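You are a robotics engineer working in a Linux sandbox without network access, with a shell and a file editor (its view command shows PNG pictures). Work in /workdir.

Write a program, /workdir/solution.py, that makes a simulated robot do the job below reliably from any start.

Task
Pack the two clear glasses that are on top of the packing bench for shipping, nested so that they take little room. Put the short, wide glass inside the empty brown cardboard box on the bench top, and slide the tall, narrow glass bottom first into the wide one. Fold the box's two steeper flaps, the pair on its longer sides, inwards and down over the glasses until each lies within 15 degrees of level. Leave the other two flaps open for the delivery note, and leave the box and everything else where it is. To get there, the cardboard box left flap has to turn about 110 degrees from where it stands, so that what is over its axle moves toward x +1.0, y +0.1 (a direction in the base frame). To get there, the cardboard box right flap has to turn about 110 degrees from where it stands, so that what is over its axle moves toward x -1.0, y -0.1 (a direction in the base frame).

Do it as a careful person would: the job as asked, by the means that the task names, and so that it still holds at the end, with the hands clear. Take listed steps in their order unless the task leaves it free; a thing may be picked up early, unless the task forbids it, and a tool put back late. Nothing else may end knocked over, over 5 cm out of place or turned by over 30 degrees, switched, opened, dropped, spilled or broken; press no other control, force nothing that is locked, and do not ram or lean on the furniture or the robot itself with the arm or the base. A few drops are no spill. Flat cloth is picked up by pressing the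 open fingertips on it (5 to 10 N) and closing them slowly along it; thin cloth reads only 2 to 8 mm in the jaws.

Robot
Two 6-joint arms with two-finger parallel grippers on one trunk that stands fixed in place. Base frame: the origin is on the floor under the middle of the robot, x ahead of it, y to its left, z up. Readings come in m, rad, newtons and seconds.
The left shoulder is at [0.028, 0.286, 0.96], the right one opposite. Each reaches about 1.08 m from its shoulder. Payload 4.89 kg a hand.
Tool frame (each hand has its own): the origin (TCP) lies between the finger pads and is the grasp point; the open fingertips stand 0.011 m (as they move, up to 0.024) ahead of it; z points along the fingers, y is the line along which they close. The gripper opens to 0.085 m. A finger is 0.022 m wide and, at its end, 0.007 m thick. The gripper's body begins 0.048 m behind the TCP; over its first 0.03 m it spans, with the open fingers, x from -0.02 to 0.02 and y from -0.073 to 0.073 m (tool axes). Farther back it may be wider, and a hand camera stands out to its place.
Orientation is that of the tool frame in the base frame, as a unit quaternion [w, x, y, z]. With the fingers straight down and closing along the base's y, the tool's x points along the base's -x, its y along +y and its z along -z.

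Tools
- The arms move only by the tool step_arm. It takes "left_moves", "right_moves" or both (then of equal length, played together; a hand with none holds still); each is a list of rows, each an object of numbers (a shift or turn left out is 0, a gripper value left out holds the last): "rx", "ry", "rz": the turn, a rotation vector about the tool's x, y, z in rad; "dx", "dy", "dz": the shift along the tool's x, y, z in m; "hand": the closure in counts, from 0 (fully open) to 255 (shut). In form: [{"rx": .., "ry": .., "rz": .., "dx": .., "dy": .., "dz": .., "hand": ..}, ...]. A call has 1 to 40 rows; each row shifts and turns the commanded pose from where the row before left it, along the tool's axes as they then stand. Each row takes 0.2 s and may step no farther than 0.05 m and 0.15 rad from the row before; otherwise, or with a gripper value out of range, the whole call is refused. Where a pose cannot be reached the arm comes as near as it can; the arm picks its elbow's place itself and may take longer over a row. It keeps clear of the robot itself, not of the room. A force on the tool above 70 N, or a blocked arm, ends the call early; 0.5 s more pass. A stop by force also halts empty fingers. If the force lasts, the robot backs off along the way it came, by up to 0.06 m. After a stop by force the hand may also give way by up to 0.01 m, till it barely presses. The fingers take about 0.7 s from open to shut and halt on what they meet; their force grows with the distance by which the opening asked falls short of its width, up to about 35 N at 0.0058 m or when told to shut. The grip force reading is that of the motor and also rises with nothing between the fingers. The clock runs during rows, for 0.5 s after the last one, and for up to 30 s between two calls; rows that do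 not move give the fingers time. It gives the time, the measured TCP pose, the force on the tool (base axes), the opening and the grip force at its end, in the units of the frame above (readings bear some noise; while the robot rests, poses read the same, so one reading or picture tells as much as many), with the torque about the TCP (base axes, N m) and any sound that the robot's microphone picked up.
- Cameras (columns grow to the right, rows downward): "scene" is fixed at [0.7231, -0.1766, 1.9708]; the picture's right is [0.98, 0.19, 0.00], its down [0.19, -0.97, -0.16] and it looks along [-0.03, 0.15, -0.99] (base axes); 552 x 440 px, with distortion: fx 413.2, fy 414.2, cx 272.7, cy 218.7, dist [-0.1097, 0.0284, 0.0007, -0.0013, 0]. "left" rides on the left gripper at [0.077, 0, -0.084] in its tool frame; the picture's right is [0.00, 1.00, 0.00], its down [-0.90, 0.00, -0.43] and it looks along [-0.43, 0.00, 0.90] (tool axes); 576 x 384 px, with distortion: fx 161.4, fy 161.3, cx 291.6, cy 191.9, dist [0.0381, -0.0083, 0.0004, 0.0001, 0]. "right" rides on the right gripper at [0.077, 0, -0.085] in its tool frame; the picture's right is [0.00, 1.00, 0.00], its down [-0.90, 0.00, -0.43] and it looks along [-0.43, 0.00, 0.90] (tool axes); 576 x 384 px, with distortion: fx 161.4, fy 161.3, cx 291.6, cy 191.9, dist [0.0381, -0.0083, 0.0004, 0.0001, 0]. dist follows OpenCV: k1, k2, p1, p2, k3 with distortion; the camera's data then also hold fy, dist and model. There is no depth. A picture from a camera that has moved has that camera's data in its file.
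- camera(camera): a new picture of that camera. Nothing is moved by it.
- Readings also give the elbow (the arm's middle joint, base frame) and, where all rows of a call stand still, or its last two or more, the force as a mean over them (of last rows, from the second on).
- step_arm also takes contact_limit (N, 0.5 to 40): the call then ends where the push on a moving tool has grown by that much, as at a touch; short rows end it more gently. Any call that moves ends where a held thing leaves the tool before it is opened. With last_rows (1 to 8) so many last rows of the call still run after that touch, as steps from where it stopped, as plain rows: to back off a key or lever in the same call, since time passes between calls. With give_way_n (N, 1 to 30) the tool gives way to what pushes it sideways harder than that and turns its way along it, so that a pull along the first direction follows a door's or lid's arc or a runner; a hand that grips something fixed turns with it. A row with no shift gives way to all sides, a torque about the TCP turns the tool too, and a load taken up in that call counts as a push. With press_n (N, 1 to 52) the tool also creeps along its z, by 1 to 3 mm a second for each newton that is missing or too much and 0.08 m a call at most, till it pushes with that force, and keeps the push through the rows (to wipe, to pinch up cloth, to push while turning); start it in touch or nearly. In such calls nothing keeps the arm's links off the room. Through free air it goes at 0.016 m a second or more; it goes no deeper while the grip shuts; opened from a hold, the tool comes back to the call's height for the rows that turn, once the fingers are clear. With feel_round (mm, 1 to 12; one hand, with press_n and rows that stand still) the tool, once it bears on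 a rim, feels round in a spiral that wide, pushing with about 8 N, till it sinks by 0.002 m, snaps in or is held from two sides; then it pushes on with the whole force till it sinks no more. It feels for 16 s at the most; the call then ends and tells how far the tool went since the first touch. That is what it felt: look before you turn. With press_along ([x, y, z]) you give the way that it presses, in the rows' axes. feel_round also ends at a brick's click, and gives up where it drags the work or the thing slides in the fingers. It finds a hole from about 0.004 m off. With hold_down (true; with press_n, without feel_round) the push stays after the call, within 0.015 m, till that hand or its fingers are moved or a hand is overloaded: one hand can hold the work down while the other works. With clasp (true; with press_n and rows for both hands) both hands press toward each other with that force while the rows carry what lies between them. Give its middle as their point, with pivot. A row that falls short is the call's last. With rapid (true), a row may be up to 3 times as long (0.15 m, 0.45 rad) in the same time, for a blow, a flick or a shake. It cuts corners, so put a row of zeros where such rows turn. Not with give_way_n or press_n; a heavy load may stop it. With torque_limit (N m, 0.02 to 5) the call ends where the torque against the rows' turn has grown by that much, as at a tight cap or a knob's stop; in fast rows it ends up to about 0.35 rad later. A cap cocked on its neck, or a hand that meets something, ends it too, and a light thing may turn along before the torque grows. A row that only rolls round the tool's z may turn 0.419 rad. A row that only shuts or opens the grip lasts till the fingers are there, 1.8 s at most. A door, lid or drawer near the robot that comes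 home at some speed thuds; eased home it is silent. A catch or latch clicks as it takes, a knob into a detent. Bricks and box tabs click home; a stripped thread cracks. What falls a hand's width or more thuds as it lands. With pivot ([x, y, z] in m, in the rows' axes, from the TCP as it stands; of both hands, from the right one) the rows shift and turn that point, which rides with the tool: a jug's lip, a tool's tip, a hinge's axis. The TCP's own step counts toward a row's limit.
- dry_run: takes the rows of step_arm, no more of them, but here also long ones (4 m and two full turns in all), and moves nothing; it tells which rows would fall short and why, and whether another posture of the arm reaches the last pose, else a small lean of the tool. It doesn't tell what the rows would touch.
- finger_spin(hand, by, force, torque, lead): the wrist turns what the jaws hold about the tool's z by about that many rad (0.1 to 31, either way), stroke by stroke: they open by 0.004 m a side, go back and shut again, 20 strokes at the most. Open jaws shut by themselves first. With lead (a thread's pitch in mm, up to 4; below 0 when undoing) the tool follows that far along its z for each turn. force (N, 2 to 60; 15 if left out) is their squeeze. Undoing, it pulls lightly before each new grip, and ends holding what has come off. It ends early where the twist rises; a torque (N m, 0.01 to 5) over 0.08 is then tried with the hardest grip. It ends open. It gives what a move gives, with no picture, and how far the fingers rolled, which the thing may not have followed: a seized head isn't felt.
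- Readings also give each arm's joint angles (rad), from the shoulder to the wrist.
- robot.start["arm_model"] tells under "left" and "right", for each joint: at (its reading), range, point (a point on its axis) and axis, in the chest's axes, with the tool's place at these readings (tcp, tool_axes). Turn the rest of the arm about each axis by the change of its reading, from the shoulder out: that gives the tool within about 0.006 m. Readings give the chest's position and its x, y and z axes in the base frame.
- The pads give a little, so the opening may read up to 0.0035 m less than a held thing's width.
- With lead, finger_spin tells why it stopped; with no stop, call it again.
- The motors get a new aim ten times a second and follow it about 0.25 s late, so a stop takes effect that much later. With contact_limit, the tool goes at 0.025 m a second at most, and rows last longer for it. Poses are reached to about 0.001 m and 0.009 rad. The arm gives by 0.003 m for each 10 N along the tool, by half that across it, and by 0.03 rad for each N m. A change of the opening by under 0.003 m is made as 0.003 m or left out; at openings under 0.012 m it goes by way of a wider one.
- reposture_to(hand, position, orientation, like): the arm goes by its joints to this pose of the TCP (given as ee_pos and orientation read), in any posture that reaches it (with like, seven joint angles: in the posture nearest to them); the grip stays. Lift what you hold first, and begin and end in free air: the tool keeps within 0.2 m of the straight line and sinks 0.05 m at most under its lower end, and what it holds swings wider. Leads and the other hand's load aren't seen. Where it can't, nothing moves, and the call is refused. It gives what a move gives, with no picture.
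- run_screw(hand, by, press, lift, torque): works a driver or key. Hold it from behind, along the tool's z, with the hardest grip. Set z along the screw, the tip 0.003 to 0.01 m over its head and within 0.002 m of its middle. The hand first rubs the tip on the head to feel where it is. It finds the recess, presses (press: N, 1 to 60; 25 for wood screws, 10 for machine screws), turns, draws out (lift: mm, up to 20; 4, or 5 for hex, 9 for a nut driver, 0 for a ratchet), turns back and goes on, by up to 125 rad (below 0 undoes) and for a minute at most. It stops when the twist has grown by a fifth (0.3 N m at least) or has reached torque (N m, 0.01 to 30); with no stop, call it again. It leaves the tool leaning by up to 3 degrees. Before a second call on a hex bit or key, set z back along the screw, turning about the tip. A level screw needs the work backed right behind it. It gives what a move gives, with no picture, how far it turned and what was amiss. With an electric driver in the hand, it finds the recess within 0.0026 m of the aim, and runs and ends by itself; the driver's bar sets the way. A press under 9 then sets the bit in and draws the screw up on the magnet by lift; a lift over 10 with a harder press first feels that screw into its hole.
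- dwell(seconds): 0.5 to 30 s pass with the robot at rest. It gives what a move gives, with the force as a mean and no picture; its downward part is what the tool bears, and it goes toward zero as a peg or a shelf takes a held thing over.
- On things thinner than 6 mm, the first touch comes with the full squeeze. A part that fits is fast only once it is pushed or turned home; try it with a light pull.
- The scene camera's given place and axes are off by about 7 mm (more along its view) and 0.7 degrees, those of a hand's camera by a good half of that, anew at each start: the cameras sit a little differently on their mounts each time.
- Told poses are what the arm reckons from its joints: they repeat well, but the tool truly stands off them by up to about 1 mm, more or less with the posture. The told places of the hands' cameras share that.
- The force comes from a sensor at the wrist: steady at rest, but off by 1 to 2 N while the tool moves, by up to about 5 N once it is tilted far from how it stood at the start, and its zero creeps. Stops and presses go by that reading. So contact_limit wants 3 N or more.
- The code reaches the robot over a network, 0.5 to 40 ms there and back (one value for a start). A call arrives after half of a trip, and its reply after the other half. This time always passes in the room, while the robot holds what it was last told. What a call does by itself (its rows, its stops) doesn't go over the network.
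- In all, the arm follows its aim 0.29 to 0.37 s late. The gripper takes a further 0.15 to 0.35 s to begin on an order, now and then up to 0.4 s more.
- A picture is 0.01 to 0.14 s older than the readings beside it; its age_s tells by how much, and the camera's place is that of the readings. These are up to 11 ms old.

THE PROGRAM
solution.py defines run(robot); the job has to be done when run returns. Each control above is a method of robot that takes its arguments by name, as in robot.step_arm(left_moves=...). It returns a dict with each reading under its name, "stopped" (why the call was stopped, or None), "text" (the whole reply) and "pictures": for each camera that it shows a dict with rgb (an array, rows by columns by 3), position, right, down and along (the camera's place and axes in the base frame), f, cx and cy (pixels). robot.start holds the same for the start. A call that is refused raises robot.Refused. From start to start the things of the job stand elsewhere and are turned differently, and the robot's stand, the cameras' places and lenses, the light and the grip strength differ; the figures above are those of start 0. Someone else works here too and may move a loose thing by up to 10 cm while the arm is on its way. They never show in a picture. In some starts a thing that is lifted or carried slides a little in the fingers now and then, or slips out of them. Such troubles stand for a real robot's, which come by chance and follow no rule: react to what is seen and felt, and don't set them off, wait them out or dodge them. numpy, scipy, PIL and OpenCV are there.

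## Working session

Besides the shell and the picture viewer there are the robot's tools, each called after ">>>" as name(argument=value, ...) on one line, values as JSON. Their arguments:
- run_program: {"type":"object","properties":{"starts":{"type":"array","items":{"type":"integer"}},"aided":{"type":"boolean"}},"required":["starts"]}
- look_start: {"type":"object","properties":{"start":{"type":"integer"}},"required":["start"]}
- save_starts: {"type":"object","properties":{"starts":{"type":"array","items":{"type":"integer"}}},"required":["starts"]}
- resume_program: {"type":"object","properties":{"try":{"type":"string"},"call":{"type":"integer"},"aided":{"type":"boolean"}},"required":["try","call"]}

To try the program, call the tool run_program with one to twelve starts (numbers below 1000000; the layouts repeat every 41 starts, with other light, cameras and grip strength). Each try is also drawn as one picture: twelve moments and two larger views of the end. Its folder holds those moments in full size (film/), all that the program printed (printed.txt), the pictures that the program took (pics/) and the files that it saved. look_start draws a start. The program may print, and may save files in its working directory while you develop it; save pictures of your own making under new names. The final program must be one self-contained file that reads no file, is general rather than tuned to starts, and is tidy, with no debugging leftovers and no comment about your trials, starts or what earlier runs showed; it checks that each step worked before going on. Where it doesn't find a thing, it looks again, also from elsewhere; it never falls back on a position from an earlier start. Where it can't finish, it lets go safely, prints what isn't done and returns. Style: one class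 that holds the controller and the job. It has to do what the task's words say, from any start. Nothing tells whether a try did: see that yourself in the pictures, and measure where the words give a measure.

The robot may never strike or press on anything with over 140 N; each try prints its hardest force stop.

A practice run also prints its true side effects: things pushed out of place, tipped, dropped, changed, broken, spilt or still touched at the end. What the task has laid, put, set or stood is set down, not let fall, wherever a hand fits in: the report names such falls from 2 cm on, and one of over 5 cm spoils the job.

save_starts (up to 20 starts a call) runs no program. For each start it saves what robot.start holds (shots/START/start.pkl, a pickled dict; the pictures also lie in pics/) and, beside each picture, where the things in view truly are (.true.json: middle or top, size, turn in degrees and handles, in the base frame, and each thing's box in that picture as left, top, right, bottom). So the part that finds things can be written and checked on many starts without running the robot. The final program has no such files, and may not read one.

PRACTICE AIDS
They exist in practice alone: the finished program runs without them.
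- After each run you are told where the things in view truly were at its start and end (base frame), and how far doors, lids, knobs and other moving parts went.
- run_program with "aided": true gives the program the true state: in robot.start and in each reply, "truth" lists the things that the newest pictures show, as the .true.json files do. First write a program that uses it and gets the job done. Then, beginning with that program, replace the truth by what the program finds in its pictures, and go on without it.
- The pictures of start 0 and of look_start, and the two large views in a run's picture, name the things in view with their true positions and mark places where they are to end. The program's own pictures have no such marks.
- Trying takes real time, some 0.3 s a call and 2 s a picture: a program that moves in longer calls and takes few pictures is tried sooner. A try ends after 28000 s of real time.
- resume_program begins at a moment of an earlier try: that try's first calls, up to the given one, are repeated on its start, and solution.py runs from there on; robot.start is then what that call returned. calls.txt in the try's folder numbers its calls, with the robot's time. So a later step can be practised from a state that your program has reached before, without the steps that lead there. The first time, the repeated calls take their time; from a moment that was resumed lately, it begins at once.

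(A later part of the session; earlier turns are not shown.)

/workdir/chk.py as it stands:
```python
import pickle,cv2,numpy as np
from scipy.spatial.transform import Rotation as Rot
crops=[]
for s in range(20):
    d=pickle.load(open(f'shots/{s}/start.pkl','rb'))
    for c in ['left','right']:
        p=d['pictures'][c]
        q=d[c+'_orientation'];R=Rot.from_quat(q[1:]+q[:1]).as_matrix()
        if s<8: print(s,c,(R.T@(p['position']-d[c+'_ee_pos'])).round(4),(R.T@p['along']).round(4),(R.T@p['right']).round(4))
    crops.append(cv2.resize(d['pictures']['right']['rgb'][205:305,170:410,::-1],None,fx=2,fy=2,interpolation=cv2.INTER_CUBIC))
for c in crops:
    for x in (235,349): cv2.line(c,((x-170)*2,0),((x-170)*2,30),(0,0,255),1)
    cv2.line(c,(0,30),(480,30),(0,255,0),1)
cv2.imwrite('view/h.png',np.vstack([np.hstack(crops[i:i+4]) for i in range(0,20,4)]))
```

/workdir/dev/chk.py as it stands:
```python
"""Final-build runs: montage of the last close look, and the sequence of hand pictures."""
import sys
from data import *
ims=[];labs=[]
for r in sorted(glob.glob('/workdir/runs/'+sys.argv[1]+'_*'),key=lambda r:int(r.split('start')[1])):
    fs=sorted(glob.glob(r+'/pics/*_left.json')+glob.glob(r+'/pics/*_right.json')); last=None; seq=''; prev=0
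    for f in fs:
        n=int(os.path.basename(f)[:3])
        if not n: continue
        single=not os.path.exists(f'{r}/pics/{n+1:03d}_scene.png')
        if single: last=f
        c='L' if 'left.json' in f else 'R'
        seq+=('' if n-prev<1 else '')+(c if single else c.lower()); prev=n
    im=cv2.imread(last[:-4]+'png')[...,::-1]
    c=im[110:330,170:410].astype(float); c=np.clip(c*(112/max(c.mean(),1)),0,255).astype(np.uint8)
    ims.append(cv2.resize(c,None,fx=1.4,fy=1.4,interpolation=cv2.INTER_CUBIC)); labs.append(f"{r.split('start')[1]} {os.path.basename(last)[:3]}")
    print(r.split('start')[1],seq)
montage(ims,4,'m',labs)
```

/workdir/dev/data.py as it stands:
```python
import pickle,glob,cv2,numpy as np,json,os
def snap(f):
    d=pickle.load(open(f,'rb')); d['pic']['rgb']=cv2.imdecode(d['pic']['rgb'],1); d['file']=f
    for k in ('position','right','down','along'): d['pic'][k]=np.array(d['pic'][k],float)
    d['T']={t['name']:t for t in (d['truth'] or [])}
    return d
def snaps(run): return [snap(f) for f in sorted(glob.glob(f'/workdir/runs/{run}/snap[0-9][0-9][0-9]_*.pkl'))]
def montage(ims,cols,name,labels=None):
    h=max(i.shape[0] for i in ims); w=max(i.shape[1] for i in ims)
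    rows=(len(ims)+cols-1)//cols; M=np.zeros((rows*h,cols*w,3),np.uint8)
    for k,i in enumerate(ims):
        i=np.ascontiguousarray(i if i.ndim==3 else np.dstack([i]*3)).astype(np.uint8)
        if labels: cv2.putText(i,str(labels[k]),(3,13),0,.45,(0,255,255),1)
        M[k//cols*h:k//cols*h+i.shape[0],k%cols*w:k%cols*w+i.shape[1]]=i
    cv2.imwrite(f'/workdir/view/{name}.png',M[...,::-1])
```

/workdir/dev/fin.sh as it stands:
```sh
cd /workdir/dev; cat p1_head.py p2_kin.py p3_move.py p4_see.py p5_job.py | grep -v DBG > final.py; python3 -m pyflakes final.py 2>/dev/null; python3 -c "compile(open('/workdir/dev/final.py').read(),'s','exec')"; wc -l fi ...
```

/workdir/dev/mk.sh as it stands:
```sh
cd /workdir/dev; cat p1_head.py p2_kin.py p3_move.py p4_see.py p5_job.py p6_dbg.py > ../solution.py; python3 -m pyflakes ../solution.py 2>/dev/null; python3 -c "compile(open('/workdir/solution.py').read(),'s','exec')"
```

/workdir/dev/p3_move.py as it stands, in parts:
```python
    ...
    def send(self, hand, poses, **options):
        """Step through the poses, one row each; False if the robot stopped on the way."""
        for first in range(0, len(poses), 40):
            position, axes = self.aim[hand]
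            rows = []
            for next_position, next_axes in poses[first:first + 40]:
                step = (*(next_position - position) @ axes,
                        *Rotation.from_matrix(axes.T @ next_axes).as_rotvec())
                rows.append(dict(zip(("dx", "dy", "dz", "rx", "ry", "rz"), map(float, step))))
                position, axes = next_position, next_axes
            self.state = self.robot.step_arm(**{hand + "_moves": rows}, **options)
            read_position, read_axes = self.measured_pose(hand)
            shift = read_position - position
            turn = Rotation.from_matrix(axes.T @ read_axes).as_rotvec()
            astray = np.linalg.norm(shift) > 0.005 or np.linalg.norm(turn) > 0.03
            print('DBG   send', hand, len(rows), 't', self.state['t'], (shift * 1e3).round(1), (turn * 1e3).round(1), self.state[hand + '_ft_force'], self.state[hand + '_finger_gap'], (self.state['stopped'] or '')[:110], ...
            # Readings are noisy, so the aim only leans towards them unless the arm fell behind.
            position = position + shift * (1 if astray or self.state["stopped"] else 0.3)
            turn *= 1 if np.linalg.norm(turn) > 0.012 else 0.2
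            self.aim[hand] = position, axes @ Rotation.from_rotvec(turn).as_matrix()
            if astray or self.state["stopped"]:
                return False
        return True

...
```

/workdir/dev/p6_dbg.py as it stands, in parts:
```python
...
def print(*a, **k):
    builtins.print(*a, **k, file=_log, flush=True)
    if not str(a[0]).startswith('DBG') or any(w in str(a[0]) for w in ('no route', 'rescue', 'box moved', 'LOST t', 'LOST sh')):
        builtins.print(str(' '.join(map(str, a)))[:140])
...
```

View /workdir/view/m.png

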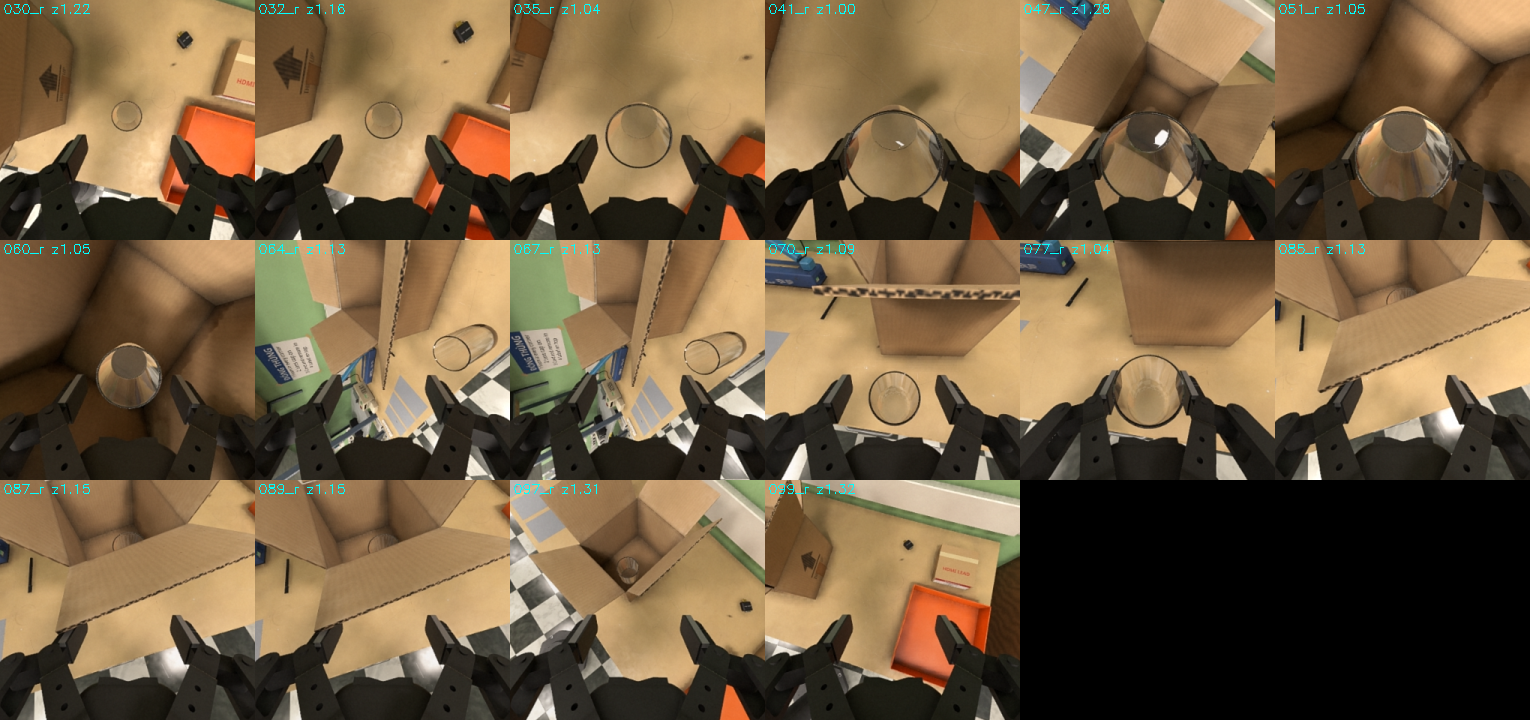

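View /workdir/view/m44.png

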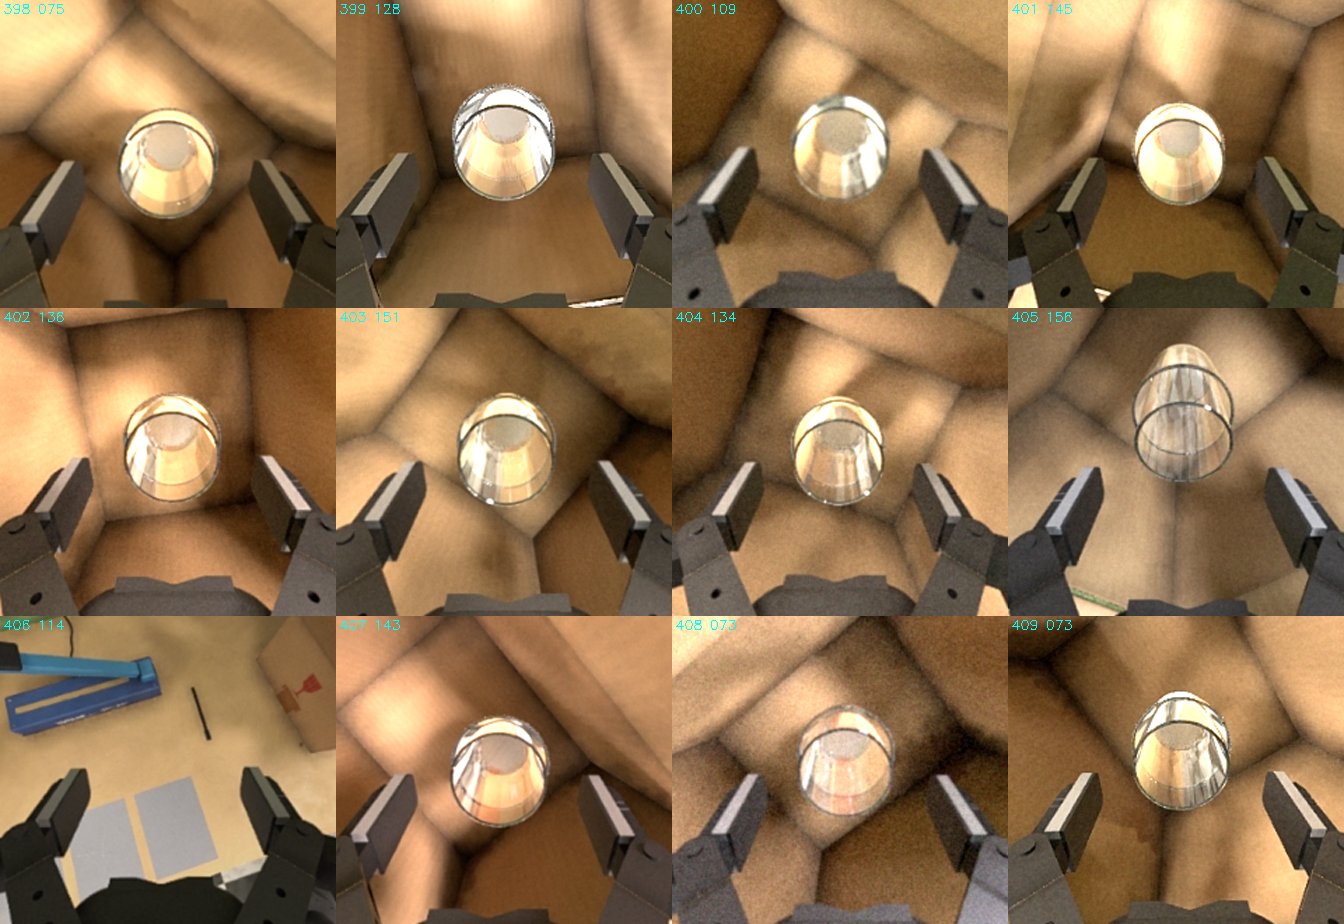

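View /workdir/runs/044_start406/film.png

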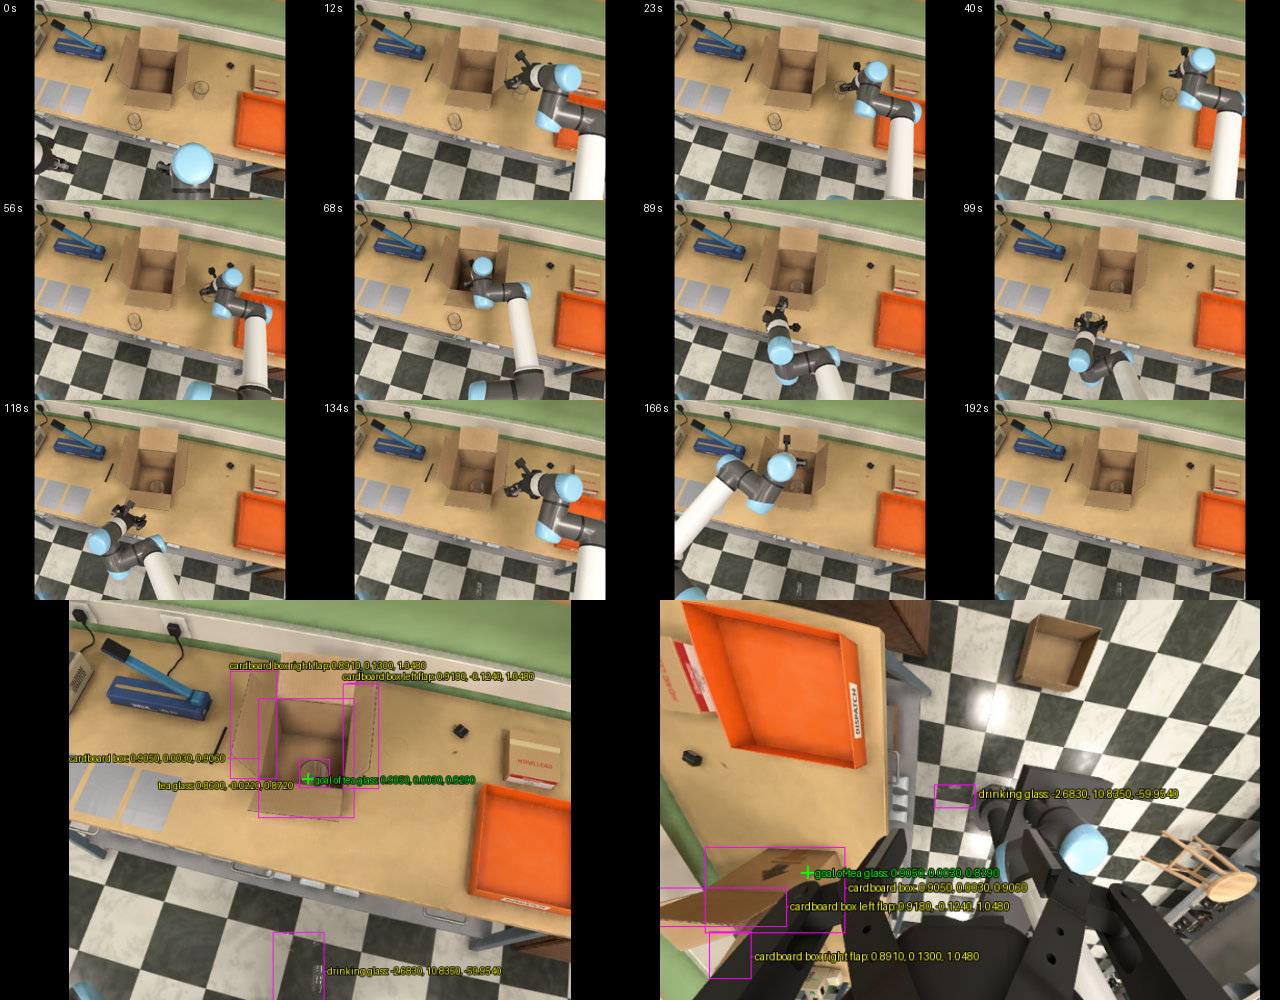

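```bash
cd /workdir; cat > solution.py <<'EOF'
def run(robot):
    s = robot.start
    print({k: s[k] for k in ('t', 'stopped', 'right_ee_pos', 'right_ft_force', 'right_ft_torque', 'right_finger_gap')})
    print([l for l in s['text'].split('\n') if 'sound' in l or 'heard' in l])
    r = robot.camera(camera='scene')
    print([(t['name'], t['centre'], t.get('tilt')) for t in r.get('truth') or [] if 'glass' in t['name'] or t['name'] == 'cardboard box'])
EOF
ls runs/044_start406/pics/*scene.png | xargs -n1 basename | tr '\n' ' '
```

```text
000_scene.png 004_scene.png 009_scene.png 013_scene.png 033_scene.png 048_scene.png 052_scene.png 065_scene.png 068_scene.png 090_scene.png 093_scene.png 
```

>>> resume_program(try="044_start406", call=67, aided=true)

```text
start 406: the program ran to its end; ended at 111 s after 1 calls; force stops 0; side effects: glass broken; picture: runs/045_start406/film.png
truly, at the start (base frame, m): tea glass middle [0.913, -0.252, 0.866], turned 115.0 degrees; cardboard box middle [0.908, 0.002, 0.906], turned 96.0 degrees; drinking glass middle [0.655, 0.042, 0.879], turned 17.0 degrees; cardboard box left flap middle [0.921, -0.125, 1.048], turned to 25.0 degrees (shut -90.0, open 60.0); cardboard box right flap middle [0.895, 0.129, 1.048], turned to 25.0 degrees (shut -90.0, open 60.0); cardboard box back flap middle [0.735, -0.016, 1.027], turned to 60.0 degrees (shut -90.0, open 60.0)
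truly, at the end (base frame, m): tea glass middle [0.86, -0.022, 0.872], turned 115.0 degrees; cardboard box middle [0.905, 0.003, 0.906], turned 96.0 degrees; drinking glass middle [-2.683, 10.835, -59.954], turned -2.0 degrees; cardboard box left flap middle [0.918, -0.124, 1.048], turned to 24.6 degrees (shut -90.0, open 60.0); cardboard box right flap middle [0.891, 0.13, 1.048], turned to 25.1 degrees (shut -90.0, open 60.0); cardboard box back flap middle [0.731, -0.016, 1.027], turned to 60.0 degrees (shut -90.0, open 60.0); brackets drawer middle [0.768, 0.1, 0.719], slid to 0.0 (shut 0.0, open 0.312); pry stick middle [0.932, 0.288, 0.823], turned 178.0 degrees; cardboard box front flap middle [1.078, 0.021, 1.027], turned to 60.0 degrees (shut -90.0, open 60.0); antistatic bag middle [0.72, 0.42, 0.82], its own corners [[0.635, 0.485, 0.82], [0.635, 0.355, 0.82], [0.805, 0.355, 0.82], [0.805, 0.485, 0.82]], 100% lying open
truly, parts that move: cardboard box left flap turns from -90 (shut) to 60 (open) degrees: 25 at the start, 24.6 to 25 on the way, 24.6 at the end; cardboard box right flap turns from -90 (shut) to 60 (open) degrees: 25 at the start, 25 to 25.1 on the way, 25.1 at the end; cardboard box back flap turns from -90 (shut) to 60 (open) degrees: 60 at the start, 60 to 60 on the way, 60 at the end; cardboard box front flap turns from -90 (shut) to 60 (open) degrees: 60 at the start, 60 to 60 on the way, 60 at the end; hire remotes drawer slides from 0 (shut) to 312 (open) mm: 0 at the start, 0 to 0 on the way, 0 at the end; brackets drawer slides from 0 (shut) to 312 (open) mm: 0 at the start, 0 to 0 on the way, 0 at the end
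{'t': 110.7, 'stopped': 'stopped in row 6 (right hand): the held thing left the tool; the commanded pose is now the measured one', 'right_ee_pos': [0.6592, 0.0274, 0.9876], 'right_ft_force': [-1.0, -1.1, 2.8], 'right_ft_torque': [0.15, 0.21, 0.26], 'right_finger_gap': 0.0088}
['heard: crash']
[('tea glass', [0.86, -0.022, 0.872], 0), ('cardboard box', [0.905, 0.003, 0.906], 0), ('drinking glass', [-2.683, 10.835, -59.954], 38)]
```

```bash
cd /workdir; cp dev/safe.py solution.py; md5sum solution.py
```

```text
7bdc0d1e2ad63c9905d7eed8eea04621  solution.py
```

```bash
cd /workdir; sed -i "s/self.state\[hand + '_ft_force'\], self.state\[hand + '_finger_gap'\]/self.state[hand + '_ft_force'], self.state[hand + '_ft_torque'], self.state[hand + '_finger_gap']/" dev/p3_move.py; sh dev/mk.sh; sh dev/fin.sh; cmp dev/final.py dev/safe.py && echo same
```

```text
1383 final.py
same
```

>>> run_program(starts=[406,37], aided=true)

```text
start 406: the program ran to its end; ended at 188 s after 111 calls; force stops 0; side effects: none; picture: runs/046_start406/film.png
truly, at the start (base frame, m): tea glass middle [0.913, -0.252, 0.866], turned 115.0 degrees; cardboard box middle [0.908, 0.002, 0.906], turned 96.0 degrees; drinking glass middle [0.655, 0.042, 0.879], turned 17.0 degrees; cardboard box left flap middle [0.921, -0.125, 1.048], turned to 25.0 degrees (shut -90.0, open 60.0); cardboard box right flap middle [0.895, 0.129, 1.048], turned to 25.0 degrees (shut -90.0, open 60.0); cardboard box back flap middle [0.735, -0.016, 1.027], turned to 60.0 degrees (shut -90.0, open 60.0)
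truly, at the end (base frame, m): cardboard box middle [0.904, 0.001, 0.906], turned 95.0 degrees; drinking glass middle [0.858, -0.022, 0.897], turned -72.0 degrees; cardboard box left flap middle [0.908, -0.04, 0.995], turned to -87.7 degrees (shut -90.0, open 60.0); cardboard box right flap middle [0.901, 0.041, 0.993], turned to -89.8 degrees (shut -90.0, open 60.0)
truly, parts that move: cardboard box left flap turns from -90 (shut) to 60 (open) degrees: 25 at the start, -87.7 to 25 on the way, -87.7 at the end; cardboard box right flap turns from -90 (shut) to 60 (open) degrees: 25 at the start, -89.8 to 25.1 on the way, -89.8 at the end; cardboard box back flap turns from -90 (shut) to 60 (open) degrees: 60 at the start, 60 to 60 on the way, 60 at the end; cardboard box front flap turns from -90 (shut) to 60 (open) degrees: 60 at the start, 60 to 60 on the way, 60 at the end; hire remotes drawer slides from 0 (shut) to 312 (open) mm: 0 at the start, 0 to 0 on the way, 0 at the end; brackets drawer slides from 0 (shut) to 312 (open) mm: 0 at the start, 0 to 0 on the way, 0 at the end; bag sealer arm turns from 36 (shut) to 0 (open) degrees: 36 at the start, 36 to 36 on the way, 36 at the end
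Done: the glasses are nested in the box and both steep flaps lie level.

start 37: the program ran to its end; ended at 306 s after 167 calls; force stops 0; side effects: none; picture: runs/046_start37/film.png
truly, at the start (base frame, m): tea glass middle [0.913, -0.252, 0.866], turned 115.0 degrees; cardboard box middle [0.908, 0.002, 0.906], turned 96.0 degrees; drinking glass middle [0.655, 0.042, 0.879], turned 17.0 degrees; cardboard box left flap middle [0.921, -0.125, 1.048], turned to 25.0 degrees (shut -90.0, open 60.0); cardboard box right flap middle [0.895, 0.129, 1.048], turned to 25.0 degrees (shut -90.0, open 60.0); cardboard box back flap middle [0.735, -0.016, 1.027], turned to 60.0 degrees (shut -90.0, open 60.0)
truly, at the end (base frame, m): cardboard box middle [0.909, 0.002, 0.906], turned 96.0 degrees; drinking glass middle [0.861, -0.016, 0.897], turned -153.0 degrees; cardboard box left flap middle [0.913, -0.038, 0.996], turned to -87.2 degrees (shut -90.0, open 60.0); cardboard box right flap middle [0.904, 0.043, 0.993], turned to -89.5 degrees (shut -90.0, open 60.0)
truly, parts that move: cardboard box left flap turns from -90 (shut) to 60 (open) degrees: 25 at the start, -87.2 to 25 on the way, -87.2 at the end; cardboard box right flap turns from -90 (shut) to 60 (open) degrees: 25 at the start, -89.5 to 25.1 on the way, -89.5 at the end; cardboard box back flap turns from -90 (shut) to 60 (open) degrees: 60 at the start, 60 to 60 on the way, 60 at the end; cardboard box front flap turns from -90 (shut) to 60 (open) degrees: 60 at the start, 60 to 60 on the way, 60 at the end; bag sealer arm turns from 36 (shut) to 0 (open) degrees: 36 at the start, 36 to 36 on the way, 36 at the end; brackets drawer slides from 0 (shut) to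 312 (open) mm: 0 at the start, 0 to 0 on the way, 0 at the end
Done: the glasses are nested in the box and both steep flaps lie level.
```

```bash
cd /workdir; cp dev/safe.py solution.py; for s in 406 37; do echo == $s; sed -n '/transfer tall/,$p' runs/046_start$s/log.txt | grep -v "glass \(right\|left\|scene\)\|   held\|box scene" | head -24 | cut -c5-175; done; cd dev; python3 - <<'EOF'
from data import *
for r in ('046_start406','046_start37'):
    last=None
    for s in snaps(r):
        b=s['T'].get('cardboard box')
        if b and b['centre']!=last: print(r,s['file'][-17:],s['tag'],b['centre'],b['yaw']); last=b['centre']
EOF
```

```text
== 406
 route right clear [12.2 12.2 25.1]
  send right 40 t 65.7 [-0.3  0.1  0.2] [ 4.1 -0.8 -1.3] [-0.7, -1.6, 1.7] [0.11, 0.11, 0.22] 0.0852  []
  send right 16 t 69.5 [-0.1  0.   0.4] [-2.3  1.4  0.4] [-1.4, -1.8, 2.4] [0.06, 0.18, 0.27] 0.0852  []
  look 13 right glance<travel
  look 14 scene glance<travel
   box right 129 0.56 [ 0.9024 -0.0015 -1.484 ]
 route right clear [61.6 25.1 25.1]
  send right 2 t 72.8 [ 0.3 -0.1  0.5] [ 4.  -0.   4.6] [-1.7, -2.4, 2.4] [0.11, 0.17, 0.3] 0.0852  []
  look 15 right glance<travel
  look 16 scene glance<travel
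   box right 125 0.57 [ 0.903  -0.0024 -1.4862]
  send right 8 t 75.3 [-0.4  0.2 -0. ] [ 4.2 -1.1 -0.1] [-1.6, -1.8, 2.5] [0.06, 0.21, 0.31] 0.0852  []
  look 17 right measure<pack
  send right 4 t 76.8 [-0.3 -0.2 -0.1] [ 4.1 -2.   0.1] [-1.4, -1.4, 2.7] [0.04, 0.25, 0.27] 0.0852  []
  send right 11 t 79.7 [0.2 0.3 0.2] [ 3.3 -1.6  0. ] [-1.7, -2.1, 3.2] [0.1, 0.28, 0.35] 0.0852  []
 took 0.0627 [0.0001 0.0001 0.0001]
  look 18 right take<pack
  send right 6 t 84.7 [ 0.7 -0.1 -0.3] [-1.  -1.3  2.7] [-1.3, -1.9, 0.1] [0.1, 0.18, 0.33] 0.0627  []
 relay spot [0.66 0.14 0.82] [0.025]
 route right clear [35.  17.4 35. ]
  send right 8 t 89.0 [ 0.4 -0.5 -0.3] [-3.8  0.5 -4.5] [-1.2, -1.3, 0.3] [0.13, 0.12, 0.26] 0.0627  []
  look 19 right glance<travel
  look 20 scene glance<travel
   box right 89 0.61 [ 0.9032 -0.0022 -1.4746]
== 37
 route right clear [13.9 13.9 25.1]
  send right 40 t 171.2 [-0.8 -1.  -0.2] [-0.6 -0.3  2. ] [-0.7, 1.0, 1.2] [-0.09, 0.09, -0.06] 0.0852  []
  send right 16 t 175.0 [-0.9 -0.2 -0.1] [ 3.4 -2.2 -4.4] [-1.9, 1.1, 1.7] [-0.11, 0.07, -0.1] 0.0852  []
  look 31 right glance<travel
  look 32 scene glance<travel
   box right 151 0.62 [ 0.9088  0.0052 -1.457 ]
  send right 6 t 177.2 [-0.1  0.  -0.6] [ 4.1  0.4 -4.6] [-1.7, 1.1, 1.3] [-0.08, 0.03, -0.07] 0.0852  []
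  look 33 right measure<pack
  send right 4 t 178.8 [0.  0.1 0.3] [ 1.5  0.4 -3.7] [-1.0, 1.2, 1.4] [-0.1, 0.11, -0.09] 0.0852  []
  send right 11 t 181.7 [0.6 0.1 0.5] [ 1.2  0.3 -3. ] [-1.5, 1.1, 2.0] [-0.09, 0.14, -0.1] 0.0852  []
 took 0.0628 [0.0002 0.     0.0001]
  look 34 right take<pack
  send right 6 t 186.8 [0.  0.1 0. ] [ 0.9  0.2 -2.4] [-1.0, 1.0, -1.2] [-0.07, 0.03, -0.07] 0.0628  []
 relay spot [0.69 0.17 0.82] [0.0257]
 route right clear [35.  10.9 35. ]
  send right 7 t 190.9 [ 0.2  0.2 -0.3] [-3.5  1.6 -2.6] [-0.6, 0.0, -0.8] [0.04, 0.09, 0.08] 0.0624  []
  look 35 right glance<travel
  look 36 scene glance<travel
   box right 98 0.65 [ 0.9093  0.0044 -1.4592]
slid tall narrow glass [-0.3 -0.7  1.6]
 relay spot [0.69 0.17 0.82] [0.0258]
 route right clear [23.5 14.7 35. ]
  look 37 right glance<travel
  look 38 scene glance<travel
046_start406 snap001_scene.pkl tour<locate_box [0.908, 0.002, 0.906] 96.0
046_start406 snap012_right.pkl measure<put [0.904, 0.001, 0.906] 95.0
046_start37 snap001_scene.pkl tour<locate_box [0.908, 0.002, 0.906] 96.0
046_start37 snap030_right.pkl measure<put [0.909, 0.002, 0.906] 96.0
```

```bash
cd /workdir; md5sum solution.py; sed -n '/transfer short/,/transfer tall/p' runs/046_start406/log.txt | grep -v "glass \(right\|left\|scene\)\|   held\|box scene\|look" | tail -16 | cut -c5-175; cd dev; python3 - <<'EOF'
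from data import *
S=snaps('046_start406')
for s in S[7:12]: print(s['file'][-17:],s['tag'],np.round(s['est']['box'],4),s['T'].get('cardboard box',{}).get('centre'),s['T'].get('tea glass',{}).get('centre'),np.round(s['aim']['right'][0],3))
EOF
```

```text
7bdc0d1e2ad63c9905d7eed8eea04621  solution.py
 route right clear [114.9  17.4  17.4]
  send right 17 t 22.6 [-0.4 -0.1 -0.1] [-1.8 -3.9  0.4] [-1.2, -1.4, 0.9] [0.18, -0.09, 0.05] 0.0852  []
  send right 6 t 24.7 [ 0.1  0.6 -0.2] [ 5.5 -0.9 -0.6] [-0.8, -1.2, 0.9] [0.13, -0.05, 0.06] 0.0852  []
  send right 4 t 26.3 [ 0.  -0.5 -0.3] [-1.9 -4.4 -1.6] [-0.4, -1.5, 0.8] [0.18, 0.0, 0.08] 0.0852  []
  send right 11 t 29.1 [ 0.2 -0.4  0.7] [-1.5 -3.5 -1.2] [-0.5, -1.0, 1.0] [0.12, 0.0, 0.06] 0.0852  []
 took 0.0792 [ 0.0001 -0.0001  0.0002]
  send right 6 t 34.0 [ 0.6 -0.1 -0. ] [-1.2 -2.8 -1. ] [-0.7, -1.2, -2.6] [0.15, -0.09, 0.07] 0.0792  []
 destination 0.0042 [ 0.016 -0.05  -0.167]
 route right clear [35.  14.7 14.7]
  send right 22 t 40.5 [-0.3  0.1  0.4] [4.2 0.3 1.4] [-0.9, -2.3, -1.8] [0.21, 0.03, 0.18] 0.0789  []
   box right 122 0.62 [ 9.0830e-01  9.0000e-04 -1.4735e+00]
  send right 12 t 44.9 [ 0.8 -0.   0.7] [-0.1  0.7 -0.5] [-0.8, -0.8, -2.3] [0.11, -0.07, 0.04] 0.0789  []
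  send right 8 t 48.4 [0.1 0.3 0.6] [-0.1  0.6 -0.4] [-0.3, -1.1, -1.9] [0.15, -0.01, 0.07] 0.0789  []
  send right 18 t 50.7 [-0.3 -0.  20.5] [-1.9  6.3 -1.2] [-0.4, -1.2, -0.6] [0.14, 0.0, 0.07] 0.0789 stopped in row 9 (right hand): the force on the tool changed by as muc
 touch at 0.0024759744987463694
  send right 6 t 54.8 [0.2 0.2 0. ] [-3.7  4.3  1.3] [-0.4, -0.9, -0.3] [0.13, -0.05, 0.04] 0.0852  []
snap008_right.pkl glance<travel [ 9.0920e-01 -8.0000e-04 -1.4698e+00] [0.908, 0.002, 0.906] [0.878, -0.002, 1.139] [ 0.872 -0.004  1.168]
snap009_scene.pkl glance<travel [ 9.0920e-01 -8.0000e-04 -1.4698e+00] [0.908, 0.002, 0.906] [0.878, -0.002, 1.14] [ 0.872 -0.004  1.168]
snap010_right.pkl glance<put [ 0.9087  0.     -1.4716] [0.908, 0.002, 0.906] [0.861, -0.023, 0.919] [ 0.863 -0.021  0.948]
snap011_scene.pkl glance<put [ 0.9087  0.     -1.4716] [0.908, 0.002, 0.906] [0.861, -0.023, 0.919] [ 0.863 -0.021  0.948]
snap012_right.pkl measure<put [ 0.9087  0.     -1.4716] [0.904, 0.001, 0.906] [0.86, -0.023, 0.872] [ 0.862 -0.021  0.95 ]
```

>>> run_program(starts=[410,411,412,413,414,415,416,417,418])

```text
start 410: the program ran to its end; ended at 249 s after 135 calls; force stops 0; side effects: none; picture: runs/047_start410/film.png
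truly, at the start (base frame, m): tea glass middle [0.998, -0.206, 0.866], turned -99.0 degrees; cardboard box middle [0.879, 0.043, 0.906], turned 4.0 degrees; drinking glass middle [0.876, -0.28, 0.879], turned -41.0 degrees; cardboard box left flap middle [0.751, 0.035, 1.048], turned to 25.0 degrees (shut -90.0, open 60.0); cardboard box right flap middle [1.007, 0.051, 1.048], turned to 25.0 degrees (shut -90.0, open 60.0)
truly, at the end (base frame, m): cardboard box middle [0.879, 0.043, 0.906], turned 3.0 degrees; cardboard box left flap middle [0.838, 0.04, 0.993], turned to -89.6 degrees (shut -90.0, open 60.0); cardboard box right flap middle [0.92, 0.046, 0.995], turned to -87.2 degrees (shut -90.0, open 60.0)
truly, parts that move: cardboard box left flap turns from -90 (shut) to 60 (open) degrees: 25 at the start, -89.6 to 25 on the way, -89.6 at the end; cardboard box right flap turns from -90 (shut) to 60 (open) degrees: 25 at the start, -87.2 to 25.1 on the way, -87.2 at the end; cardboard box front flap turns from -90 (shut) to 60 (open) degrees: 60 at the start, 60 to 60 on the way, 60 at the end; cardboard box back flap turns from -90 (shut) to 60 (open) degrees: 60 at the start, 60 to 60 on the way, 60 at the end; hire remotes drawer slides from 0 (shut) to 312 (open) mm: 0 at the start, 0 to 0 on the way, 0 at the end; brackets drawer slides from 0 (shut) to 312 (open) mm: 0 at the start, 0 to 0 on the way, 0 at the end; bag sealer arm turns from 36 (shut) to 0 (open) degrees: 36 at the start, 36 to 36 on the way, 36 at the end
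Done: the glasses are nested in the box and both steep flaps lie level.

start 411: the program ran to its end; ended at 602 s after 275 calls; force stops 0; side effects: none; picture: runs/047_start411/film.png
truly, at the start (base frame, m): tea glass middle [0.984, -0.326, 0.866], turned 168.0 degrees; cardboard box middle [0.756, 0.173, 0.906], turned -122.0 degrees; drinking glass middle [0.706, -0.302, 0.879], turned 160.0 degrees; cardboard box left flap middle [0.823, 0.282, 1.048], turned to 25.0 degrees (shut -90.0, open 60.0); cardboard box right flap middle [0.689, 0.064, 1.048], turned to 25.0 degrees (shut -90.0, open 60.0); cardboard box front flap middle [0.607, 0.264, 1.027], turned to 60.0 degrees (shut -90.0, open 60.0)
truly, at the end (base frame, m): cardboard box middle [0.756, 0.173, 0.906], turned -122.0 degrees; cardboard box left flap middle [0.778, 0.208, 0.995], turned to -87.9 degrees (shut -90.0, open 60.0); cardboard box right flap middle [0.735, 0.138, 0.993], turned to -90.0 degrees (shut -90.0, open 60.0); cardboard box front flap middle [0.607, 0.264, 1.027], turned to 60.0 degrees (shut -90.0, open 60.0)
truly, parts that move: cardboard box left flap turns from -90 (shut) to 60 (open) degrees: 25 at the start, -87.9 to 25.1 on the way, -87.9 at the end; cardboard box right flap turns from -90 (shut) to 60 (open) degrees: 25 at the start, -90 to 25.1 on the way, -90 at the end; cardboard box front flap turns from -90 (shut) to 60 (open) degrees: 60 at the start, 60 to 60 on the way, 60 at the end; cardboard box back flap turns from -90 (shut) to 60 (open) degrees: 60 at the start, 60 to 60 on the way, 60 at the end; hire remotes drawer slides from 0 (shut) to 312 (open) mm: 0 at the start, 0 to 0 on the way, 0 at the end; brackets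 drawer slides from 0 (shut) to 312 (open) mm: 0 at the start, 0 to 0 on the way, 0 at the end; bag sealer arm turns from 36 (shut) to 0 (open) degrees: 36 at the start, 36 to 36 on the way, 36 at the end; packing tape drawer slides from 0 (shut) to 312 (open) mm: 0 at the start, 0 to 0 on the way, 0 at the end
Done: the glasses are nested in the box and both steep flaps lie level.

start 412: the program ran to its end; ended at 193 s after 111 calls; force stops 0; side effects: none; picture: runs/047_start412/film.png
truly, at the start (base frame, m): tea glass middle [0.984, -0.118, 0.866], turned 13.0 degrees; cardboard box middle [0.803, 0.092, 0.906], turned -115.0 degrees; drinking glass middle [0.816, -0.197, 0.879], turned 152.0 degrees; cardboard box left flap middle [0.858, 0.208, 1.048], turned to 25.0 degrees (shut -90.0, open 60.0); cardboard box right flap middle [0.748, -0.024, 1.048], turned to 25.0 degrees (shut -90.0, open 60.0); cardboard box front flap middle [0.645, 0.167, 1.027], turned to 60.0 degrees (shut -90.0, open 60.0)
truly, at the end (base frame, m): cardboard box middle [0.803, 0.092, 0.906], turned -115.0 degrees; cardboard box left flap middle [0.821, 0.129, 0.995], turned to -87.9 degrees (shut -90.0, open 60.0); cardboard box right flap middle [0.785, 0.055, 0.993], turned to -90.0 degrees (shut -90.0, open 60.0)
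truly, parts that move: cardboard box left flap turns from -90 (shut) to 60 (open) degrees: 25 at the start, -87.9 to 25.1 on the way, -87.9 at the end; cardboard box right flap turns from -90 (shut) to 60 (open) degrees: 25 at the start, -90 to 25.1 on the way, -90 at the end; cardboard box front flap turns from -90 (shut) to 60 (open) degrees: 60 at the start, 60 to 60 on the way, 60 at the end; cardboard box back flap turns from -90 (shut) to 60 (open) degrees: 60 at the start, 60 to 60 on the way, 60 at the end; brackets drawer slides from 0 (shut) to 312 (open) mm: 0 at the start, 0 to 0 on the way, 0 at the end; hire remotes drawer slides from 0 (shut) to 312 (open) mm: 0 at the start, 0 to 0 on the way, 0 at the end; bag sealer arm turns from 36 (shut) to 0 (open) degrees: 36 at the start, 36 to 36 on the way, 36 at the end; label printer start button slides from 0 (shut) to 3 (open) mm: -0 at the start, -0 to -0 on the way, -0 at the end
Done: the glasses are nested in the box and both steep flaps lie level.

start 413: the program ran to its end; ended at 142 s after 81 calls; force stops 0; side effects: none; picture: runs/047_start413/film.png
truly, at the start (base frame, m): tea glass middle [0.865, -0.167, 0.866], turned -155.0 degrees; cardboard box middle [0.857, 0.125, 0.906], turned 117.0 degrees; drinking glass middle [0.652, -0.321, 0.879], turned 24.0 degrees; cardboard box left flap middle [0.914, 0.011, 1.048], turned to 25.0 degrees (shut -90.0, open 60.0); cardboard box right flap middle [0.8, 0.239, 1.048], turned to 25.0 degrees (shut -90.0, open 60.0); cardboard box back flap middle [0.701, 0.047, 1.027], turned to 60.0 degrees (shut -90.0, open 60.0)
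truly, at the end (base frame, m): tea glass middle [0.808, 0.113, 0.872], turned -147.0 degrees; cardboard box middle [0.857, 0.125, 0.906], turned 117.0 degrees; drinking glass middle [0.807, 0.114, 0.897], turned -73.0 degrees; cardboard box left flap middle [0.875, 0.088, 0.995], turned to -87.9 degrees (shut -90.0, open 60.0); cardboard box right flap middle [0.839, 0.162, 0.993], turned to -90.0 degrees (shut -90.0, open 60.0)
truly, parts that move: cardboard box left flap turns from -90 (shut) to 60 (open) degrees: 25 at the start, -87.9 to 25.1 on the way, -87.9 at the end; cardboard box right flap turns from -90 (shut) to 60 (open) degrees: 25 at the start, -90 to 25.1 on the way, -90 at the end; cardboard box back flap turns from -90 (shut) to 60 (open) degrees: 60 at the start, 60 to 60 on the way, 60 at the end; cardboard box front flap turns from -90 (shut) to 60 (open) degrees: 60 at the start, 60 to 60 on the way, 60 at the end; hire remotes drawer slides from 0 (shut) to 312 (open) mm: 0 at the start, 0 to 0 on the way, 0 at the end; brackets drawer slides from 0 (shut) to 312 (open) mm: 0 at the start, 0 to 0 on the way, 0 at the end; bag sealer arm turns from 36 (shut) to 0 (open) degrees: 36 at the start, 36 to 36 on the way, 36 at the end
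Done: the glasses are nested in the box and both steep flaps lie level.

start 414: the program ran to its end; ended at 271 s after 165 calls; force stops 0; side effects: none; picture: runs/047_start414/film.png
truly, at the start (base frame, m): tea glass middle [0.932, -0.13, 0.866], turned -70.0 degrees; cardboard box middle [0.871, 0.108, 0.906], turned -129.0 degrees; drinking glass middle [0.875, -0.285, 0.879], turned 69.0 degrees; cardboard box left flap middle [0.951, 0.207, 1.048], turned to 25.0 degrees (shut -90.0, open 60.0); cardboard box right flap middle [0.791, 0.009, 1.048], turned to 25.0 degrees (shut -90.0, open 60.0)
truly, at the end (base frame, m): cardboard box middle [0.871, 0.108, 0.906], turned -129.0 degrees; cardboard box left flap middle [0.897, 0.14, 0.996], turned to -86.9 degrees (shut -90.0, open 60.0); cardboard box right flap middle [0.845, 0.076, 0.993], turned to -89.4 degrees (shut -90.0, open 60.0)
truly, parts that move: cardboard box left flap turns from -90 (shut) to 60 (open) degrees: 25 at the start, -86.9 to 25.1 on the way, -86.9 at the end; cardboard box right flap turns from -90 (shut) to 60 (open) degrees: 25 at the start, -89.4 to 25 on the way, -89.4 at the end; cardboard box back flap turns from -90 (shut) to 60 (open) degrees: 60 at the start, 60 to 60 on the way, 60 at the end; cardboard box front flap turns from -90 (shut) to 60 (open) degrees: 60 at the start, 60 to 60 on the way, 60 at the end; hire remotes drawer slides from 0 (shut) to 312 (open) mm: 0 at the start, 0 to 0 on the way, 0 at the end; brackets drawer slides from 0 (shut) to 312 (open) mm: 0 at the start, 0 to 0 on the way, 0 at the end; bag sealer arm turns from 36 (shut) to 0 (open) degrees: 36 at the start, 36 to 36 on the way, 36 at the end
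Done: the glasses are nested in the box and both steep flaps lie level.

start 415: the program ran to its end; ended at 196 s after 110 calls; force stops 0; side effects: none; picture: runs/047_start415/film.png
truly, at the start (base frame, m): tea glass middle [0.835, -0.12, 0.866], turned -165.0 degrees; cardboard box middle [0.884, 0.155, 0.906], turned 179.0 degrees; drinking glass middle [0.642, -0.159, 0.879], turned 76.0 degrees; cardboard box left flap middle [1.012, 0.153, 1.048], turned to 25.0 degrees (shut -90.0, open 60.0); cardboard box right flap middle [0.756, 0.157, 1.048], turned to 25.0 degrees (shut -90.0, open 60.0)
truly, at the end (base frame, m): cardboard box middle [0.884, 0.155, 0.906], turned 179.0 degrees; cardboard box left flap middle [0.925, 0.154, 0.995], turned to -87.2 degrees (shut -90.0, open 60.0); cardboard box right flap middle [0.843, 0.156, 0.993], turned to -89.5 degrees (shut -90.0, open 60.0)
truly, parts that move: cardboard box left flap turns from -90 (shut) to 60 (open) degrees: 25 at the start, -87.2 to 25.1 on the way, -87.2 at the end; cardboard box right flap turns from -90 (shut) to 60 (open) degrees: 25 at the start, -89.5 to 25.1 on the way, -89.5 at the end; cardboard box back flap turns from -90 (shut) to 60 (open) degrees: 60 at the start, 60 to 60 on the way, 60 at the end; cardboard box front flap turns from -90 (shut) to 60 (open) degrees: 60 at the start, 60 to 60 on the way, 60 at the end; brackets drawer slides from 0 (shut) to 312 (open) mm: 0 at the start, 0 to 0 on the way, 0 at the end; hire remotes drawer slides from 0 (shut) to 312 (open) mm: 0 at the start, 0 to 0 on the way, 0 at the end; bag sealer arm turns from 36 (shut) to 0 (open) degrees: 36 at the start, 36 to 36 on the way, 36 at the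 end
Done: the glasses are nested in the box and both steep flaps lie level.

start 416: the program ran to its end; ended at 156 s after 91 calls; force stops 0; side effects: none; picture: runs/047_start416/film.png
truly, at the start (base frame, m): tea glass middle [0.866, -0.389, 0.866], turned 161.0 degrees; cardboard box middle [0.782, 0.046, 0.906], turned -155.0 degrees; drinking glass middle [0.711, -0.233, 0.879], turned -108.0 degrees; cardboard box left flap middle [0.898, 0.099, 1.048], turned to 25.0 degrees (shut -90.0, open 60.0); cardboard box right flap middle [0.666, -0.007, 1.048], turned to 25.0 degrees (shut -90.0, open 60.0); cardboard box front flap middle [0.709, 0.205, 1.027], turned to 60.0 degrees (shut -90.0, open 60.0)
truly, at the end (base frame, m): cardboard box middle [0.782, 0.046, 0.906], turned -155.0 degrees; cardboard box left flap middle [0.819, 0.063, 0.996], turned to -86.7 degrees (shut -90.0, open 60.0); cardboard box right flap middle [0.745, 0.029, 0.993], turned to -89.2 degrees (shut -90.0, open 60.0)
truly, parts that move: cardboard box left flap turns from -90 (shut) to 60 (open) degrees: 25 at the start, -86.7 to 25.1 on the way, -86.7 at the end; cardboard box right flap turns from -90 (shut) to 60 (open) degrees: 25 at the start, -89.2 to 25.1 on the way, -89.2 at the end; cardboard box front flap turns from -90 (shut) to 60 (open) degrees: 60 at the start, 60 to 60 on the way, 60 at the end; cardboard box back flap turns from -90 (shut) to 60 (open) degrees: 60 at the start, 60 to 60 on the way, 60 at the end; hire remotes drawer slides from 0 (shut) to 312 (open) mm: 0 at the start, 0 to 0 on the way, 0 at the end; brackets drawer slides from 0 (shut) to 312 (open) mm: 0 at the start, 0 to 0 on the way, 0 at the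 end; bag sealer arm turns from 36 (shut) to 0 (open) degrees: 36 at the start, 36 to 36 on the way, 36 at the end
Done: the glasses are nested in the box and both steep flaps lie level.

start 417: the program ran to its end; ended at 165 s after 95 calls; force stops 0; side effects: none; picture: runs/047_start417/film.png
truly, at the start (base frame, m): tea glass middle [0.798, -0.309, 0.866], turned -103.0 degrees; cardboard box middle [0.89, 0.026, 0.906], turned -74.0 degrees; drinking glass middle [0.921, -0.351, 0.879], turned 133.0 degrees; cardboard box left flap middle [0.855, 0.149, 1.048], turned to 25.0 degrees (shut -90.0, open 60.0); cardboard box right flap middle [0.925, -0.097, 1.048], turned to 25.0 degrees (shut -90.0, open 60.0); cardboard box front flap middle [0.722, -0.022, 1.027], turned to 60.0 degrees (shut -90.0, open 60.0)
truly, at the end (base frame, m): tea glass middle [0.839, 0.022, 0.872], turned 62.0 degrees; cardboard box middle [0.89, 0.026, 0.906], turned -74.0 degrees; drinking glass middle [0.841, 0.023, 0.897], turned 134.0 degrees; cardboard box left flap middle [0.879, 0.065, 0.993], turned to -89.8 degrees (shut -90.0, open 60.0); cardboard box right flap middle [0.901, -0.013, 0.995], turned to -87.6 degrees (shut -90.0, open 60.0)
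truly, parts that move: cardboard box left flap turns from -90 (shut) to 60 (open) degrees: 25 at the start, -89.8 to 25 on the way, -89.8 at the end; cardboard box right flap turns from -90 (shut) to 60 (open) degrees: 25 at the start, -87.6 to 25.1 on the way, -87.6 at the end; cardboard box front flap turns from -90 (shut) to 60 (open) degrees: 60 at the start, 60 to 60 on the way, 60 at the end; cardboard box back flap turns from -90 (shut) to 60 (open) degrees: 60 at the start, 60 to 60 on the way, 60 at the end; hire remotes drawer slides from 0 (shut) to 312 (open) mm: 0 at the start, 0 to 0 on the way, 0 at the end; brackets drawer slides from 0 (shut) to 312 (open) mm: 0 at the start, 0 to 0 on the way, 0 at the end
Done: the glasses are nested in the box and both steep flaps lie level.

start 418: the program ran to its end; ended at 191 s after 106 calls; force stops 0; side effects: none; picture: runs/047_start418/film.png
truly, at the start (base frame, m): tea glass middle [0.944, -0.179, 0.866], turned -2.0 degrees; cardboard box middle [0.857, 0.098, 0.906], turned 43.0 degrees; drinking glass middle [0.716, -0.343, 0.879], turned 141.0 degrees; cardboard box left flap middle [0.764, 0.011, 1.048], turned to 25.0 degrees (shut -90.0, open 60.0); cardboard box right flap middle [0.95, 0.185, 1.048], turned to 25.0 degrees (shut -90.0, open 60.0); cardboard box back flap middle [0.738, 0.225, 1.027], turned to 60.0 degrees (shut -90.0, open 60.0)
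truly, at the end (base frame, m): cardboard box middle [0.857, 0.098, 0.906], turned 43.0 degrees; cardboard box left flap middle [0.827, 0.07, 0.993], turned to -89.7 degrees (shut -90.0, open 60.0); cardboard box right flap middle [0.887, 0.126, 0.995], turned to -87.5 degrees (shut -90.0, open 60.0)
truly, parts that move: cardboard box left flap turns from -90 (shut) to 60 (open) degrees: 25 at the start, -89.7 to 25 on the way, -89.7 at the end; cardboard box right flap turns from -90 (shut) to 60 (open) degrees: 25 at the start, -87.5 to 25.1 on the way, -87.5 at the end; cardboard box back flap turns from -90 (shut) to 60 (open) degrees: 60 at the start, 60 to 60 on the way, 60 at the end; cardboard box front flap turns from -90 (shut) to 60 (open) degrees: 60 at the start, 60 to 60 on the way, 60 at the end; hire remotes drawer slides from 0 (shut) to 312 (open) mm: 0 at the start, 0 to 0 on the way, 0 at the end; brackets drawer slides from 0 (shut) to 312 (open) mm: 0 at the start, 0 to 0 on the way, 0 at the end; bag sealer arm turns from 36 (shut) to 0 (open) degrees: 36 at the start, 36 to 36 on the way, 36 at the end
Done: the glasses are nested in the box and both steep flaps lie level.
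```

```bash
cd /workdir/dev; python3 chk.py 047
```

```text
410 RrRRrrRlLLllLrRRrrRlLLllLllll
411 RrRRrrrRlLLllLLlllLlLLLLlRRRLLLRRRrRRRLLLRRRRLLLRrrRRlLLLlLLllLlllll
412 RrRRrrRlLLllLrRRrrrRrrll
413 RRRrRRrrRrRRrrRrrrr
414 RRrRRrrRlLLllllllLrRRRRRRrrRlLLllLllll
415 RRRrRRrrRlLLllLlLLllLllll
416 RrRRrrrrRrRRrrrRrrll
417 RrRRrrRRrrrrRrRRrrRrrrr
418 RrRRrrRlLLllLlLLllLllll
```

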